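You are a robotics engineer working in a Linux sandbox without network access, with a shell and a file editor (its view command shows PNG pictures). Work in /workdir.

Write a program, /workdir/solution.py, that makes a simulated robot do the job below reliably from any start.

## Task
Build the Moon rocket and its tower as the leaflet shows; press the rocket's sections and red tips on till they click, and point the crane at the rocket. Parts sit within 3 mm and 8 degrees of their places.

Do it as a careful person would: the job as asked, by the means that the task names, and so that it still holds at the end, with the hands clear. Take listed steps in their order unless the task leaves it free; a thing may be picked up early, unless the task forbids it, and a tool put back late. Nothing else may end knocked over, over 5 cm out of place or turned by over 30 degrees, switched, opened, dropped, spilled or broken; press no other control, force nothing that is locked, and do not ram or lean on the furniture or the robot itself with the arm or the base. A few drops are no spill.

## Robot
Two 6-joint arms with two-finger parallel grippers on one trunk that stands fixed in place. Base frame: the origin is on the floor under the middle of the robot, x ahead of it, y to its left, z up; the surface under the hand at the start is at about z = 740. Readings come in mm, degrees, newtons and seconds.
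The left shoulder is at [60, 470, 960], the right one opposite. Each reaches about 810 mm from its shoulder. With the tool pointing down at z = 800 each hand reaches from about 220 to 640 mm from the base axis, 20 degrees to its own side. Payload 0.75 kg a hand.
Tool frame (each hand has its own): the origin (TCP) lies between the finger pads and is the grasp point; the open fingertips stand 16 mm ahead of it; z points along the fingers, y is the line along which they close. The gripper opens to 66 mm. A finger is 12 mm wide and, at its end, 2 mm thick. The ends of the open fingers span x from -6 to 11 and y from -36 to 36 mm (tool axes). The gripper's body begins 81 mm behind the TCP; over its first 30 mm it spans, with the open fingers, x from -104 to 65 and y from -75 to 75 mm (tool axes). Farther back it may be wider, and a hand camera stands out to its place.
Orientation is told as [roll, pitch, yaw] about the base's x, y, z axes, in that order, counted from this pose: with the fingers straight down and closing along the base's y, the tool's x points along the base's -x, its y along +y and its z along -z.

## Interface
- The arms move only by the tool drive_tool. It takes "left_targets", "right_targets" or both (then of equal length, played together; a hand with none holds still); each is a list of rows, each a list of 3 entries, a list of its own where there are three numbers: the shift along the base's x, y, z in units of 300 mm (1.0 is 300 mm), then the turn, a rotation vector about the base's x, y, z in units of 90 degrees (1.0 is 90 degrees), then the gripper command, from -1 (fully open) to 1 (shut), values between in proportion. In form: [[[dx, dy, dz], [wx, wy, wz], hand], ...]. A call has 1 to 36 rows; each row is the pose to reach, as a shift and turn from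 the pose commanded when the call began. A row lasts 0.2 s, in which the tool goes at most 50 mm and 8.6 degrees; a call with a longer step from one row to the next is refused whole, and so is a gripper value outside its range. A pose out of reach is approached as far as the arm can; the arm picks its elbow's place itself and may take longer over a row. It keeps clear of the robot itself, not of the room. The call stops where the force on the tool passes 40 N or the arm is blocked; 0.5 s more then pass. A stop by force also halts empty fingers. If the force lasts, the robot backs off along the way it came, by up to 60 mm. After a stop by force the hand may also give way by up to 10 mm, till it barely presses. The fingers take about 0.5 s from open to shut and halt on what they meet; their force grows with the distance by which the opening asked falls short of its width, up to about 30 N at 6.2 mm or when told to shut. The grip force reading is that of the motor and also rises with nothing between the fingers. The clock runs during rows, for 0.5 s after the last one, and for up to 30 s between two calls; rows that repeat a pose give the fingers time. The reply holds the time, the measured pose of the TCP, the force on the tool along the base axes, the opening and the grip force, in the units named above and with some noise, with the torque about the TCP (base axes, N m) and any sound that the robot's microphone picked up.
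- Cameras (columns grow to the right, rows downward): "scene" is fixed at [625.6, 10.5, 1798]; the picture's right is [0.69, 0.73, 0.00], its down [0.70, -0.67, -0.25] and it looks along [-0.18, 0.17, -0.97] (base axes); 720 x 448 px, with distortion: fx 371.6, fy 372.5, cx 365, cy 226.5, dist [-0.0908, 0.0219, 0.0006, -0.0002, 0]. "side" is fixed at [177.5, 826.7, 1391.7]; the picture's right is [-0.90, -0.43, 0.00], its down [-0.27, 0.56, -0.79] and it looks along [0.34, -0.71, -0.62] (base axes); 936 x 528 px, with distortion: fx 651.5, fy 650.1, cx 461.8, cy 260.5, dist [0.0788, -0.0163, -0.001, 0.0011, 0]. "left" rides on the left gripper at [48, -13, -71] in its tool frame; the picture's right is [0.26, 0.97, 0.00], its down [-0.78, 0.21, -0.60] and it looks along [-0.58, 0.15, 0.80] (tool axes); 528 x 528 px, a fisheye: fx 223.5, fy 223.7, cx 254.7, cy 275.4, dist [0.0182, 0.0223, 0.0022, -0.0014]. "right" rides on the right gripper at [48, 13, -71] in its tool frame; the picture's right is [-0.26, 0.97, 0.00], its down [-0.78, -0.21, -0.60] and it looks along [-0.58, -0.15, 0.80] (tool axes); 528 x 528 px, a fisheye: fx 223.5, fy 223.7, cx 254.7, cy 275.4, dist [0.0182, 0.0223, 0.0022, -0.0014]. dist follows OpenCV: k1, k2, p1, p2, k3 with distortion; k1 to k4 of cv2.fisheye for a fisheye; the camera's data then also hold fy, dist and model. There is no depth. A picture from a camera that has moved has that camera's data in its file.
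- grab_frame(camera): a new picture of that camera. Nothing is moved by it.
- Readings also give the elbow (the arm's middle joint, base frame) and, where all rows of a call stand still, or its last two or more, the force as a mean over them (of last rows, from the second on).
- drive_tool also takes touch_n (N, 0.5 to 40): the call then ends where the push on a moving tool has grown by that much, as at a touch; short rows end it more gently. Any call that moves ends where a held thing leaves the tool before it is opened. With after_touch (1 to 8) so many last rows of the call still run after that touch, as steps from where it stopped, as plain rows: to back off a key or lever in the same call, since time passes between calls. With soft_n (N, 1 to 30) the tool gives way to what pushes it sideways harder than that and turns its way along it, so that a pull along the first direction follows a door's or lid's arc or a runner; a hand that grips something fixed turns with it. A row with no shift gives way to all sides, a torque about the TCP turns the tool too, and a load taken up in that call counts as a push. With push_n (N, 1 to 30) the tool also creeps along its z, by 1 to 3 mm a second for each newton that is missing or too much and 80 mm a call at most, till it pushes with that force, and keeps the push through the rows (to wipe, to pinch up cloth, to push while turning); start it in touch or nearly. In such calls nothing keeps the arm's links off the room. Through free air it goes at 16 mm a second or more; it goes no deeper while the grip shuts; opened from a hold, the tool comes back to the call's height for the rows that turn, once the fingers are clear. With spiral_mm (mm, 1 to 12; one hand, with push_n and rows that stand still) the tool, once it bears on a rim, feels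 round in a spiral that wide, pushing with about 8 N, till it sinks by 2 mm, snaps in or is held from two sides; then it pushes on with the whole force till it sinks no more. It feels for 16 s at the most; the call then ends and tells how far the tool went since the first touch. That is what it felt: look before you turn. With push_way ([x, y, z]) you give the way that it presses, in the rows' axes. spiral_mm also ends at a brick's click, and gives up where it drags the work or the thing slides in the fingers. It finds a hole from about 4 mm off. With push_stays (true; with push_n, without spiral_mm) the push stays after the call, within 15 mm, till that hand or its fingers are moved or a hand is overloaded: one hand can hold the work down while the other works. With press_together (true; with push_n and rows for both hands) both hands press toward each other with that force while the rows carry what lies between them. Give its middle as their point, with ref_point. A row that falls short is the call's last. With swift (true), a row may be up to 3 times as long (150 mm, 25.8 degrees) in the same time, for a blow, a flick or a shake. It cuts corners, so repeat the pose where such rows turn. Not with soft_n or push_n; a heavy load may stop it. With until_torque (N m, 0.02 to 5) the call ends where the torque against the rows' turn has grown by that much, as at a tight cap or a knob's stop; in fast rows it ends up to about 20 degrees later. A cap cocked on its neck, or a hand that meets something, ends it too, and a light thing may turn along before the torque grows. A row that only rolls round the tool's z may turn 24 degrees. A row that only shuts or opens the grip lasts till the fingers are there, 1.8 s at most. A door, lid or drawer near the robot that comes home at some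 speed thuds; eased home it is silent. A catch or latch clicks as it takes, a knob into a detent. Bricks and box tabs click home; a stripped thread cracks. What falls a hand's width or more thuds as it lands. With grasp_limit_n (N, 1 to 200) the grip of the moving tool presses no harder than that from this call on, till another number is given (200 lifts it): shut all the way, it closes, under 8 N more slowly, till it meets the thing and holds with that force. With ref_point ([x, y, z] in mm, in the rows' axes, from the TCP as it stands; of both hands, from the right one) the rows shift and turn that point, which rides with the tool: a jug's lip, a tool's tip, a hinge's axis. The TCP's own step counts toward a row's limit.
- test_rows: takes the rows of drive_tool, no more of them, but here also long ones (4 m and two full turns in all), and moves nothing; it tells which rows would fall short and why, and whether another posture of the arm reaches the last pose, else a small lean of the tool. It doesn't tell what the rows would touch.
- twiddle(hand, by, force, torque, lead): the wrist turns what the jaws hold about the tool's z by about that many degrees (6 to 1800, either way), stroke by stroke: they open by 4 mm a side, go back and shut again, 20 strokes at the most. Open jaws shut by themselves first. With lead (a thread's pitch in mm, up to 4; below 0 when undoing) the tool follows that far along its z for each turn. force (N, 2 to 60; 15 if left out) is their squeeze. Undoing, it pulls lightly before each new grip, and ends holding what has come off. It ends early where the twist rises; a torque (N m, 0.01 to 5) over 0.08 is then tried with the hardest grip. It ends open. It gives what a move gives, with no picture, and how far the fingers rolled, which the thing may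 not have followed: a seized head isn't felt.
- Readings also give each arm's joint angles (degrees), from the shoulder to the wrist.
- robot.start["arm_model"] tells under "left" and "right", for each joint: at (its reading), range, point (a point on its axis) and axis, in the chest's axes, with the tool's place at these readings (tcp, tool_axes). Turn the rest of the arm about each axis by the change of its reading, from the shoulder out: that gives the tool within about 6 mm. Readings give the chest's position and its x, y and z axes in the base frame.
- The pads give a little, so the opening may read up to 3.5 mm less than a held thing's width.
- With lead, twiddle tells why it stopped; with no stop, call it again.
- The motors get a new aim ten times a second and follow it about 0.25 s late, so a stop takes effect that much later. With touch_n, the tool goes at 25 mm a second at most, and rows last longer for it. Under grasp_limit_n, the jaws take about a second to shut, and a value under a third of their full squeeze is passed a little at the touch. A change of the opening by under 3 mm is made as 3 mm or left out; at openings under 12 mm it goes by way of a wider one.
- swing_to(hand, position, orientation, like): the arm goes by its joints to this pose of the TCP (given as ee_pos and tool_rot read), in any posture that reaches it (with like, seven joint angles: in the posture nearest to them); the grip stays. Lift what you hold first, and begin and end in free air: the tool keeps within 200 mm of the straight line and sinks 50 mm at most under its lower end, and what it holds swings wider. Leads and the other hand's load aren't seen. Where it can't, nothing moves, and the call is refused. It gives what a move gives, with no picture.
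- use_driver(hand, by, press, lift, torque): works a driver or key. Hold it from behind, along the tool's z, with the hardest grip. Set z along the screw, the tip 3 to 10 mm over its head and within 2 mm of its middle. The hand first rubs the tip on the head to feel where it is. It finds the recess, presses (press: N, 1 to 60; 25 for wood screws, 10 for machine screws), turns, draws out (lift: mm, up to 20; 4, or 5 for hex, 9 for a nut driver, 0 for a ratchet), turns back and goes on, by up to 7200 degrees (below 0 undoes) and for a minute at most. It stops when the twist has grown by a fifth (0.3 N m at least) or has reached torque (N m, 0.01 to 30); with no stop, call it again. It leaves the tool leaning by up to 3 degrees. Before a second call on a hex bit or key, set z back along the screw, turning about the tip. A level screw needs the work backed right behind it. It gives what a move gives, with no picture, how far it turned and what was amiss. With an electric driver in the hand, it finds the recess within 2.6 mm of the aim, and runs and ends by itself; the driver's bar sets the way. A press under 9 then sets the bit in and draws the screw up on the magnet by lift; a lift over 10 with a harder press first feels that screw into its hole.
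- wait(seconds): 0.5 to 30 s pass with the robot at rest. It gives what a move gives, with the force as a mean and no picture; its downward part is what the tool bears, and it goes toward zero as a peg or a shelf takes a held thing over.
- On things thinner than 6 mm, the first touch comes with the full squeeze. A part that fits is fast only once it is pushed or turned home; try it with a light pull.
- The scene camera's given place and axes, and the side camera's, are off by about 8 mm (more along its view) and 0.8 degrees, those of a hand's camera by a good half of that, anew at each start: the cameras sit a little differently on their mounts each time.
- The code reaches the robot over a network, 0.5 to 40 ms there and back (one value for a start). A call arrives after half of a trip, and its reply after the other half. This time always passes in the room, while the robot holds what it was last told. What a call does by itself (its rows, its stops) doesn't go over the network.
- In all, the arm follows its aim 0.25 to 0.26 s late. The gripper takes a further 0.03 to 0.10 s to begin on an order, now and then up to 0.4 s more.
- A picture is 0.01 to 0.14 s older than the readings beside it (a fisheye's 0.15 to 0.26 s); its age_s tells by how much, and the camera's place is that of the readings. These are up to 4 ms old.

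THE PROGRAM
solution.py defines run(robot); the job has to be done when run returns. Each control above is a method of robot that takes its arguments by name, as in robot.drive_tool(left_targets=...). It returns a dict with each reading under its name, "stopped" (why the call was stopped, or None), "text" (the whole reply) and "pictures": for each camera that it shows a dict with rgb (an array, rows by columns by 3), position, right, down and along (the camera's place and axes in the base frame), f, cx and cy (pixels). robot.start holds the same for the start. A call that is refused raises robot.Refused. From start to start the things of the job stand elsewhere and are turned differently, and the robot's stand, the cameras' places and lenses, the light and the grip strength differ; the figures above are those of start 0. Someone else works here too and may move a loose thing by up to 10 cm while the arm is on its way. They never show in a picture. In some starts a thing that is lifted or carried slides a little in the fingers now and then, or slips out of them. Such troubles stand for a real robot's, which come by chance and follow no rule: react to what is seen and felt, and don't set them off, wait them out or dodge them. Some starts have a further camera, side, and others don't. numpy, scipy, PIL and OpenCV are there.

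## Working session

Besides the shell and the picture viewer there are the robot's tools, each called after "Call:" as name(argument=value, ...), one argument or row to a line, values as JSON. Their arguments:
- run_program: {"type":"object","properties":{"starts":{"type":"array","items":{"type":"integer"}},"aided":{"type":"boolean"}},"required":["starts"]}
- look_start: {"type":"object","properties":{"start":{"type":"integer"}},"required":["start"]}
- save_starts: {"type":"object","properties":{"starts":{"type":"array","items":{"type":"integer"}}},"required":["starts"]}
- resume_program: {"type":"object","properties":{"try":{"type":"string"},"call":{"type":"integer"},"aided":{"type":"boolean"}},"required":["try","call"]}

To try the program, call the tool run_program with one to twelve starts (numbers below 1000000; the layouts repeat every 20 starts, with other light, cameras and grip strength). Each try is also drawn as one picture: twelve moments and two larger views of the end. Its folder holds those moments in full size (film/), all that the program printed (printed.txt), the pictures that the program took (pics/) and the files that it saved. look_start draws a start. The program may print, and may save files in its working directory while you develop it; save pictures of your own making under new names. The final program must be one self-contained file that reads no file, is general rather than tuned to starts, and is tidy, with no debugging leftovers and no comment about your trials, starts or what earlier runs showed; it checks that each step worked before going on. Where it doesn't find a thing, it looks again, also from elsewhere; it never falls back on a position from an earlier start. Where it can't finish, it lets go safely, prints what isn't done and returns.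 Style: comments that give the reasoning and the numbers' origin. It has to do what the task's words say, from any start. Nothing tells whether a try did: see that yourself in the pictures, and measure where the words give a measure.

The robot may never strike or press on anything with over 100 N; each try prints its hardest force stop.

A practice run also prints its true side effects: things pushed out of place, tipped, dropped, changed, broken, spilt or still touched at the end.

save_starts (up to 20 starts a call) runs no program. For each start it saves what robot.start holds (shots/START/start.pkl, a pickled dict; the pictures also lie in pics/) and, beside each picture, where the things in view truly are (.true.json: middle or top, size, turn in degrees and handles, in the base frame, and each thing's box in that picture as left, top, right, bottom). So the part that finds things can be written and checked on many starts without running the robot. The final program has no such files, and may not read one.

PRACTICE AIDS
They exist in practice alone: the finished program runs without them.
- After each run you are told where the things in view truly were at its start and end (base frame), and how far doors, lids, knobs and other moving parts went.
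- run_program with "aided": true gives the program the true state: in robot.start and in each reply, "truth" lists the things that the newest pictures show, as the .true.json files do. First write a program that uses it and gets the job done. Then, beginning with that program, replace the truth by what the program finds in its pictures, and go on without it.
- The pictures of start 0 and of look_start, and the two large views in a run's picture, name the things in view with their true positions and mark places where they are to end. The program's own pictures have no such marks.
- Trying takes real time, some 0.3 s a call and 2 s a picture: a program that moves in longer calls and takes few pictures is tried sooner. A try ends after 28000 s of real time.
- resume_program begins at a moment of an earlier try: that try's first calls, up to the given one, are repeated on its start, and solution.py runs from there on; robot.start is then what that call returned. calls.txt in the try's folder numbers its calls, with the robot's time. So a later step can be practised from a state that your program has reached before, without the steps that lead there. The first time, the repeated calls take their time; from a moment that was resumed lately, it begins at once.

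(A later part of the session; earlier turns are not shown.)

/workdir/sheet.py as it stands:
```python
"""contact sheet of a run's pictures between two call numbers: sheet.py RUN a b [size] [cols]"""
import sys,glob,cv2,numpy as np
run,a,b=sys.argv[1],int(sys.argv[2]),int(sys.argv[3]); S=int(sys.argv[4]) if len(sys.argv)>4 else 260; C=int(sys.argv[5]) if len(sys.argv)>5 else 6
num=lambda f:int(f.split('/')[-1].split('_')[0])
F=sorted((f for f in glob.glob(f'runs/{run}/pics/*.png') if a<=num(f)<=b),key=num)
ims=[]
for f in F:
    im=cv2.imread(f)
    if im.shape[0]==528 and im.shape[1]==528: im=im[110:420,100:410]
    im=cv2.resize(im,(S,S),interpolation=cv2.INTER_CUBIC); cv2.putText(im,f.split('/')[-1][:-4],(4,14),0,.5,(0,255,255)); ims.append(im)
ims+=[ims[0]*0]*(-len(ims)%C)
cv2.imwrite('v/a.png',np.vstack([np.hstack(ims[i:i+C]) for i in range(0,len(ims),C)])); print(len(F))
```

Call:
run_program(
  starts=[410012,420000,430001,440004,450008,460013],
)

```text
start 410012: the program ran to its end; ended at 1202 s after 656 calls; force stops 0; side effects: none; picture: runs/057_start410012/film.png
truly, at the start (base frame, mm): launch pad middle [410.0, 101.0, 758.0], turned -172.0 degrees; tail section middle [387.0, 457.0, 765.0], turned -87.0 degrees; red tail fin middle [280.0, 441.0, 761.0], turned -87.0 degrees; red tail fin middle [284.0, 346.0, 761.0], turned -87.0 degrees; red tail fin middle [322.0, 443.0, 761.0], turned -87.0 degrees; red tail fin middle [326.0, 348.0, 761.0], turned -87.0 degrees; strap-on booster middle [486.0, 387.0, 797.0], turned -87.0 degrees; tower section middle [485.0, -180.0, 800.0], turned -90.0 degrees; strap-on booster middle [488.0, 327.0, 797.0], turned -87.0 degrees; tower section middle [485.0, -240.0, 800.0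], turned -90.0 degrees; yellow crane middle [385.0, -202.0, 759.0], turned -90.0 degrees; first stage middle [479.0, 461.0, 788.0], turned -87.0 degrees; black interstage ring middle [298.0, -103.0, 756.0], turned -90.0 degrees; second stage middle [482.0, -103.0, 776.0], turned -90.0 degrees; third stage middle [390.0, -95.0, 767.0], turned -90.0 degrees; silver capsule middle [298.0, -177.0, 761.0], turned -90.0 degrees
truly, at the end (base frame, mm): launch pad middle [410.0, 101.0, 758.0], turned -172.0 degrees; tail section middle [371.0, 96.0, 783.0], turned -127.0 degrees; red tail fin middle [339.0, 121.0, 779.0], turned 142.0 degrees; red tail fin middle [346.0, 64.0, 779.0], turned -127.0 degrees; red tail fin middle [395.0, 129.0, 779.0], turned 53.0 degrees; red tail fin middle [404.0, 72.0, 779.0], turned -37.0 degrees; strap-on booster middle [327.0, 90.0, 815.0], turned -75.0 degrees; tower section middle [485.0, 112.0, 918.0], turned -82.0 degrees; strap-on booster middle [415.0, 102.0, 815.0], turned -76.0 degrees; tower section middle [485.0, 112.0, 818.0], turned 98.0 degrees; yellow crane middle [461.0, 108.0, 977.0], turned -172.0 degrees; first stage middle [371.0, 96.0, 841.0], turned -170.0 degrees; black interstage ring middle [371.0, 96.0, 889.0], turned -77.0 degrees; second stage middle [371.0, 96.0, 925.0], turned -12.0 degrees; third stage middle [371.0, 96.0, 972.0], turned -95.0 degrees; silver capsule middle [371.0, 96.0, 1004.0], turned 43.0 degrees
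Trying again: the crane isn't where it was.
The rocket and its tower are built.

start 420000: the program ran to its end; ended at 1197 s after 678 calls; force stops 0; side effects: none; picture: runs/057_start420000/film.png
truly, at the start (base frame, mm): launch pad middle [536.0, 151.0, 758.0], turned 18.0 degrees; tail section middle [496.0, 452.0, 765.0], turned 78.0 degrees; red tail fin middle [382.0, 434.0, 761.0], turned -90.0 degrees; red tail fin middle [382.0, 339.0, 761.0], turned -90.0 degrees; red tail fin middle [424.0, 434.0, 761.0], turned -90.0 degrees; red tail fin middle [424.0, 339.0, 761.0], turned -90.0 degrees; strap-on booster middle [585.0, 370.0, 797.0], turned -90.0 degrees; tower section middle [593.0, -191.0, 800.0], turned -96.0 degrees; strap-on booster middle [585.0, 310.0, 797.0], turned -90.0 degrees; tower section middle [587.0, -250.0, 800.0], turned -96.0 degrees; yellow crane middle [501.0, -175.0, 759.0], turned -147.0 degrees; first stage middle [582.0, 445.0, 788.0], turned -90.0 degrees; black interstage ring middle [416.0, -95.0, 756.0], turned -96.0 degrees; second stage middle [598.0, -114.0, 776.0], turned -96.0 degrees; third stage middle [508.0, -96.0, 767.0], turned -96.0 degrees; silver capsule middle [408.0, -168.0, 761.0], turned -96.0 degrees
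truly, at the end (base frame, mm): launch pad middle [517.0, 153.0, 758.0], turned 5.0 degrees; tail section middle [557.0, 157.0, 783.0], turned 50.0 degrees; red tail fin middle [525.0, 183.0, 779.0], turned 140.0 degrees; red tail fin middle [530.0, 126.0, 779.0], turned -130.0 degrees; red tail fin middle [583.0, 188.0, 779.0], turned 50.0 degrees; red tail fin middle [588.0, 130.0, 779.0], turned -40.0 degrees; strap-on booster middle [512.0, 153.0, 815.0], turned -95.0 degrees; tower section middle [442.0, 147.0, 918.0], turned -83.0 degrees; strap-on booster middle [600.0, 161.0, 815.0], turned -77.0 degrees; tower section middle [442.0, 147.0, 818.0], turned -84.0 degrees; yellow crane middle [466.0, 149.0, 977.0], turned 6.0 degrees; first stage middle [557.0, 157.0, 841.0], turned -100.0 degrees; black interstage ring middle [557.0, 157.0, 889.0], turned -64.0 degrees; second stage middle [557.0, 157.0, 925.0], turned -31.0 degrees; third stage middle [557.0, 157.0, 972.0], turned -70.0 degrees; silver capsule middle [557.0, 157.0, 1004.0], turned -61.0 degrees
Trying again: the second isn't where it was.
The rocket and its tower are built.

start 430001: the program ran to its end; ended at 1205 s after 722 calls; force stops 0; side effects: none; picture: runs/057_start430001/film.png
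truly, at the start (base frame, mm): launch pad middle [413.0, 32.0, 758.0], turned 175.0 degrees; tail section middle [392.0, 398.0, 765.0], turned -87.0 degrees; red tail fin middle [284.0, 382.0, 761.0], turned -87.0 degrees; red tail fin middle [289.0, 287.0, 761.0], turned -87.0 degrees; red tail fin middle [326.0, 384.0, 761.0], turned -87.0 degrees; red tail fin middle [331.0, 289.0, 761.0], turned -87.0 degrees; strap-on booster middle [490.0, 328.0, 797.0], turned -87.0 degrees; tower section middle [499.0, -239.0, 800.0], turned -94.0 degrees; strap-on booster middle [493.0, 268.0, 797.0], turned -87.0 degrees; tower section middle [495.0, -299.0, 800.0], turned -94.0 degrees; yellow crane middle [390.0, -240.0, 759.0], turned -50.0 degrees; first stage middle [484.0, 403.0, 788.0], turned -87.0 degrees; black interstage ring middle [318.0, -149.0, 756.0], turned -94.0 degrees; second stage middle [502.0, -162.0, 776.0], turned -94.0 degrees; third stage middle [410.0, -148.0, 767.0], turned -94.0 degrees; silver capsule middle [313.0, -223.0, 761.0], turned -94.0 degrees
truly, at the end (base frame, mm): launch pad middle [413.0, 32.0, 758.0], turned 175.0 degrees; tail section middle [373.0, 35.0, 783.0], turned -140.0 degrees; red tail fin middle [399.0, 4.0, 779.0], turned -50.0 degrees; red tail fin middle [342.0, 9.0, 779.0], turned -139.0 degrees; red tail fin middle [346.0, 67.0, 779.0], turned 130.0 degrees; red tail fin middle [404.0, 62.0, 779.0], turned 41.0 degrees; strap-on booster middle [329.0, 39.0, 815.0], turned -72.0 degrees; tower section middle [487.0, 26.0, 918.0], turned -94.0 degrees; strap-on booster middle [417.0, 32.0, 815.0], turned -72.0 degrees; tower section middle [487.0, 26.0, 818.0], turned -94.0 degrees; yellow crane middle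 [463.0, 28.0, 977.0], turned 176.0 degrees; first stage middle [373.0, 36.0, 840.0], turned -122.0 degrees; black interstage ring middle [373.0, 36.0, 889.0], turned 55.0 degrees; second stage middle [373.0, 36.0, 925.0], turned -14.0 degrees; third stage middle [373.0, 36.0, 972.0], turned -40.0 degrees; silver capsule middle [373.0, 36.0, 1004.0], turned -83.0 degrees
Trying again: the capsule isn't where it was.
Not done: red tip (no click was heard)

start 440004: the program ran to its end; ended at 1485 s after 782 calls; force stops 0; side effects: none; picture: runs/057_start440004/film.png
truly, at the start (base frame, mm): launch pad middle [494.0, 20.0, 758.0], turned 128.0 degrees; tail section middle [540.0, 345.0, 765.0], turned -90.0 degrees; red tail fin middle [432.0, 334.0, 761.0], turned -90.0 degrees; red tail fin middle [432.0, 239.0, 761.0], turned -90.0 degrees; red tail fin middle [474.0, 334.0, 761.0], turned -90.0 degrees; red tail fin middle [474.0, 239.0, 761.0], turned -90.0 degrees; strap-on booster middle [635.0, 270.0, 797.0], turned -90.0 degrees; tower section middle [677.0, -278.0, 800.0], turned -88.0 degrees; strap-on booster middle [635.0, 210.0, 797.0], turned -90.0 degrees; tower section middle [678.0, -338.0, 800.0], turned -88.0 degrees; yellow crane middle [577.0, -303.0, 759.0], turned -88.0 degrees; first stage middle [632.0, 345.0, 788.0], turned -90.0 degrees; black interstage ring middle [488.0, -206.0, 756.0], turned -88.0 degrees; second stage middle [672.0, -201.0, 776.0], turned -88.0 degrees; third stage middle [579.0, -196.0, 767.0], turned -88.0 degrees; silver capsule middle [490.0, -280.0, 761.0], turned -88.0 degrees
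truly, at the end (base frame, mm): launch pad middle [530.0, 1.0, 758.0], turned 117.0 degrees; tail section middle [512.0, 36.0, 783.0], turned 162.0 degrees; red tail fin middle [525.0, 75.0, 779.0], turned 72.0 degrees; red tail fin middle [499.0, -3.0, 779.0], turned -108.0 degrees; red tail fin middle [473.0, 49.0, 779.0], turned 162.0 degrees; red tail fin middle [551.0, 23.0, 779.0], turned -18.0 degrees; strap-on booster middle [492.0, 76.0, 815.0], turned -120.0 degrees; tower section middle [564.0, -66.0, 918.0], turned -63.0 degrees; strap-on booster middle [532.0, -4.0, 815.0], turned -106.0 degrees; tower section middle [564.0, -66.0, 818.0], turned -63.0 degrees; yellow crane middle [577.0, -303.0, 759.0], turned -88.0 degrees; first stage middle [512.0, 36.0, 841.0], turned -109.0 degrees; black interstage ring middle [512.0, 36.0, 889.0], turned 48.0 degrees; second stage middle [512.0, 36.0, 925.0], turned -43.0 degrees; third stage middle [512.0, 36.0, 972.0], turned -32.0 degrees; silver capsule middle [512.0, 36.0, 1004.0], turned 34.0 degrees
Trying again: the pad has been moved.
Trying again: the crane can't be brought to its place by either hand.
Trying again: the crane can't be brought to its place by either hand.
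Trying again: the crane can't be brought to its place by either hand.
Trying again: the crane can't be brought to its place by either hand.
Trying again: the crane can't be brought to its place by either hand.
Trying again: the crane can't be brought to its place by either hand.
Trying again: the crane can't be brought to its place by either hand.
Trying again: the crane can't be brought to its place by either hand.
Trying again: the crane can't be brought to its place by either hand.
Trying again: the crane can't be brought to its place by either hand.
Trying again: the crane can't be brought to its place by either hand.
Trying again: the crane can't be brought to its place by either hand.
Giving up: one step has failed too often.
Not done: crane

start 450008: the program ran to its end; ended at 1255 s after 676 calls; force stops 0; side effects: none; picture: runs/057_start450008/film.png
truly, at the start (base frame, mm): launch pad middle [533.0, 130.0, 758.0], turned -150.0 degrees; tail section middle [549.0, 454.0, 765.0], turned -143.0 degrees; red tail fin middle [432.0, 434.0, 761.0], turned -90.0 degrees; red tail fin middle [432.0, 339.0, 761.0], turned -90.0 degrees; red tail fin middle [474.0, 434.0, 761.0], turned -90.0 degrees; red tail fin middle [474.0, 339.0, 761.0], turned -90.0 degrees; strap-on booster middle [635.0, 370.0, 797.0], turned -90.0 degrees; tower section middle [635.0, -180.0, 800.0], turned -90.0 degrees; strap-on booster middle [635.0, 310.0, 797.0], turned -90.0 degrees; tower section middle [635.0, -240.0, 800.0], turned -90.0 degrees; yellow crane middle [535.0, -203.0, 759.0], turned -90.0 degrees; first stage middle [632.0, 445.0, 788.0], turned -90.0 degrees; black interstage ring middle [448.0, -103.0, 756.0], turned -90.0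 degrees; second stage middle [632.0, -103.0, 776.0], turned -90.0 degrees; third stage middle [540.0, -95.0, 767.0], turned -90.0 degrees; silver capsule middle [448.0, -177.0, 761.0], turned -90.0 degrees
truly, at the end (base frame, mm): launch pad middle [516.0, 136.0, 758.0], turned -150.0 degrees; tail section middle [482.0, 116.0, 783.0], turned 165.0 degrees; red tail fin middle [493.0, 156.0, 779.0], turned 74.0 degrees; red tail fin middle [471.0, 76.0, 779.0], turned -105.0 degrees; red tail fin middle [442.0, 126.0, 779.0], turned 166.0 degrees; red tail fin middle [521.0, 105.0, 779.0], turned -15.0 degrees; strap-on booster middle [444.0, 94.0, 815.0], turned -64.0 degrees; tower section middle [582.0, 174.0, 918.0], turned -60.0 degrees; strap-on booster middle [521.0, 138.0, 815.0], turned -41.0 degrees; tower section middle [582.0, 174.0, 818.0], turned -60.0 degrees; yellow crane middle [560.0, 162.0, 977.0], turned -150.0 degrees; first stage middle [482.0, 116.0, 841.0], turned -89.0 degrees; black interstage ring middle [482.0, 116.0, 889.0], turned -39.0 degrees; second stage middle [482.0, 116.0, 925.0], turned -12.0 degrees; third stage middle [482.0, 116.0, 972.0], turned -14.0 degrees; silver capsule middle [482.0, 116.0, 1004.0], turned 37.0 degrees
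Trying again: something near the tail has been moved.
The rocket and its tower are built.

start 460013: the program ran to its end; ended at 1125 s after 621 calls; force stops 0; side effects: none; picture: runs/057_start460013/film.png
truly, at the start (base frame, mm): launch pad middle [447.0, 63.0, 758.0], turned -52.0 degrees; tail section middle [440.0, 395.0, 765.0], turned -90.0 degrees; red tail fin middle [332.0, 384.0, 761.0], turned -90.0 degrees; red tail fin middle [332.0, 289.0, 761.0], turned -90.0 degrees; red tail fin middle [374.0, 384.0, 761.0], turned -90.0 degrees; red tail fin middle [374.0, 289.0, 761.0], turned -90.0 degrees; strap-on booster middle [535.0, 320.0, 797.0], turned -90.0 degrees; tower section middle [551.0, -230.0, 800.0], turned -89.0 degrees; strap-on booster middle [535.0, 260.0, 797.0], turned -90.0 degrees; tower section middle [551.0, -290.0, 800.0], turned -89.0 degrees; yellow crane middle [454.0, -273.0, 759.0], turned -69.0 degrees; first stage middle [532.0, 395.0, 788.0], turned -90.0 degrees; black interstage ring middle [363.0, -155.0, 756.0], turned -89.0 degrees; second stage middle [547.0, -153.0, 776.0], turned -89.0 degrees; third stage middle [455.0, -146.0, 767.0], turned -89.0 degrees; silver capsule middle [364.0, -229.0, 761.0], turned -89.0 degrees
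truly, at the end (base frame, mm): launch pad middle [447.0, 63.0, 758.0], turned -52.0 degrees; tail section middle [472.0, 32.0, 783.0], turned -97.0 degrees; red tail fin middle [467.0, -9.0, 779.0], turned -97.0 degrees; red tail fin middle [431.0, 37.0, 779.0], turned 173.0 degrees; red tail fin middle [513.0, 27.0, 779.0], turned -7.0 degrees; red tail fin middle [477.0, 73.0, 779.0], turned 83.0 degrees; strap-on booster middle [444.0, 67.0, 815.0], turned -121.0 degrees; tower section middle [400.0, 122.0, 918.0], turned -142.0 degrees; strap-on booster middle [500.0, -3.0, 815.0], turned -103.0 degrees; tower section middle [401.0, 122.0, 818.0], turned -142.0 degrees; yellow crane middle [415.0, 103.0, 977.0], turned -52.0 degrees; first stage middle [472.0, 32.0, 841.0], turned -101.0 degrees; black interstage ring middle [472.0, 32.0, 889.0], turned 80.0 degrees; second stage middle [472.0, 32.0, 925.0], turned -22.0 degrees; third stage middle [472.0, 32.0, 972.0], turned 20.0 degrees; silver capsule middle [472.0, 32.0, 1004.0], turned 49.0 degrees
Trying again: the tail isn't where it was.
The rocket and its tower are built.
```

```bash
cd /workdir; ls runs/057_start430001/pics | grep png | sort -n | tr '\n' ' ' | cut -c1-2600; echo; python sheet.py 057_start430001 235 470 200 9
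```

```text
000_left.png 000_right.png 000_scene.png 000_side.png 007_scene.png 010_left.png 012_left.png 015_left.png 017_left.png 020_left.png 023_left.png 025_left.png 030_right.png 032_right.png 035_right.png 037_right.png 040_right.png 043_right.png 045_right.png 049_left.png 052_left.png 054_left.png 058_left.png 061_left.png 063_left.png 068_left.png 072_left.png 074_left.png 077_left.png 079_left.png 082_left.png 085_left.png 087_left.png 091_left.png 095_left.png 097_left.png 100_left.png 102_left.png 105_left.png 108_left.png 110_left.png 120_left.png 123_left.png 126_left.png 128_left.png 130_left.png 133_left.png 136_left.png 138_left.png 149_left.png 152_left.png 154_left.png 157_left.png 159_left.png 163_left.png 165_left.png 168_left.png 179_left.png 183_left.png 185_left.png 187_left.png 189_left.png 193_left.png 195_left.png 197_left.png 199_left.png 202_left.png 219_left.png 222_left.png 224_left.png 226_left.png 230_left.png 232_left.png 234_left.png 240_left.png 243_left.png 245_left.png 247_left.png 249_left.png 253_left.png 255_left.png 257_left.png 262_left.png 265_left.png 269_left.png 271_left.png 273_left.png 277_left.png 282_left.png 284_left.png 289_left.png 292_left.png 314_left.png 354_left.png 376_left.png 400_left.png 421_left.png 427_left.png 429_left.png 431_left.png 434_left.png 436_left.png 438_left.png 445_left.png 448_left.png 462_left.png 467_right.png 469_right.png 471_right.png 475_right.png 478_right.png 480_right.png 493_right.png 496_right.png 517_right.png 521_right.png 523_right.png 525_right.png 528_right.png 530_right.png 532_right.png 537_right.png 540_right.png 559_right.png 561_right.png 563_right.png 565_right.png 568_right.png 570_right.png 572_right.png 576_right.png 580_right.png 599_right.png 601_right.png 603_right.png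 606_right.png 608_right.png 610_right.png 614_left.png 616_left.png 618_left.png 621_left.png 623_left.png 625_left.png 628_left.png 631_left.png 649_left.png 652_right.png 654_right.png 656_right.png 660_right.png 664_right.png 666_right.png 668_right.png 671_right.png 679_right.png 681_right.png 683_right.png 685_right.png 689_right.png 691_right.png 693_right.png 700_right.png 703_right.png 705_right.png 707_right.png 709_right.png 712_right.png 714_right.png 716_right.png 721_right.png 724_right.png 726_right.png 728_right.png 730_right.png 734_right.png 737_right.png 743_right.png 748_left.png 750_left.png 753_left.png 756_left.png 759_left.png 761_left.png 765_left.png 768_left.png 770_left.png 772_left.png 

34
```

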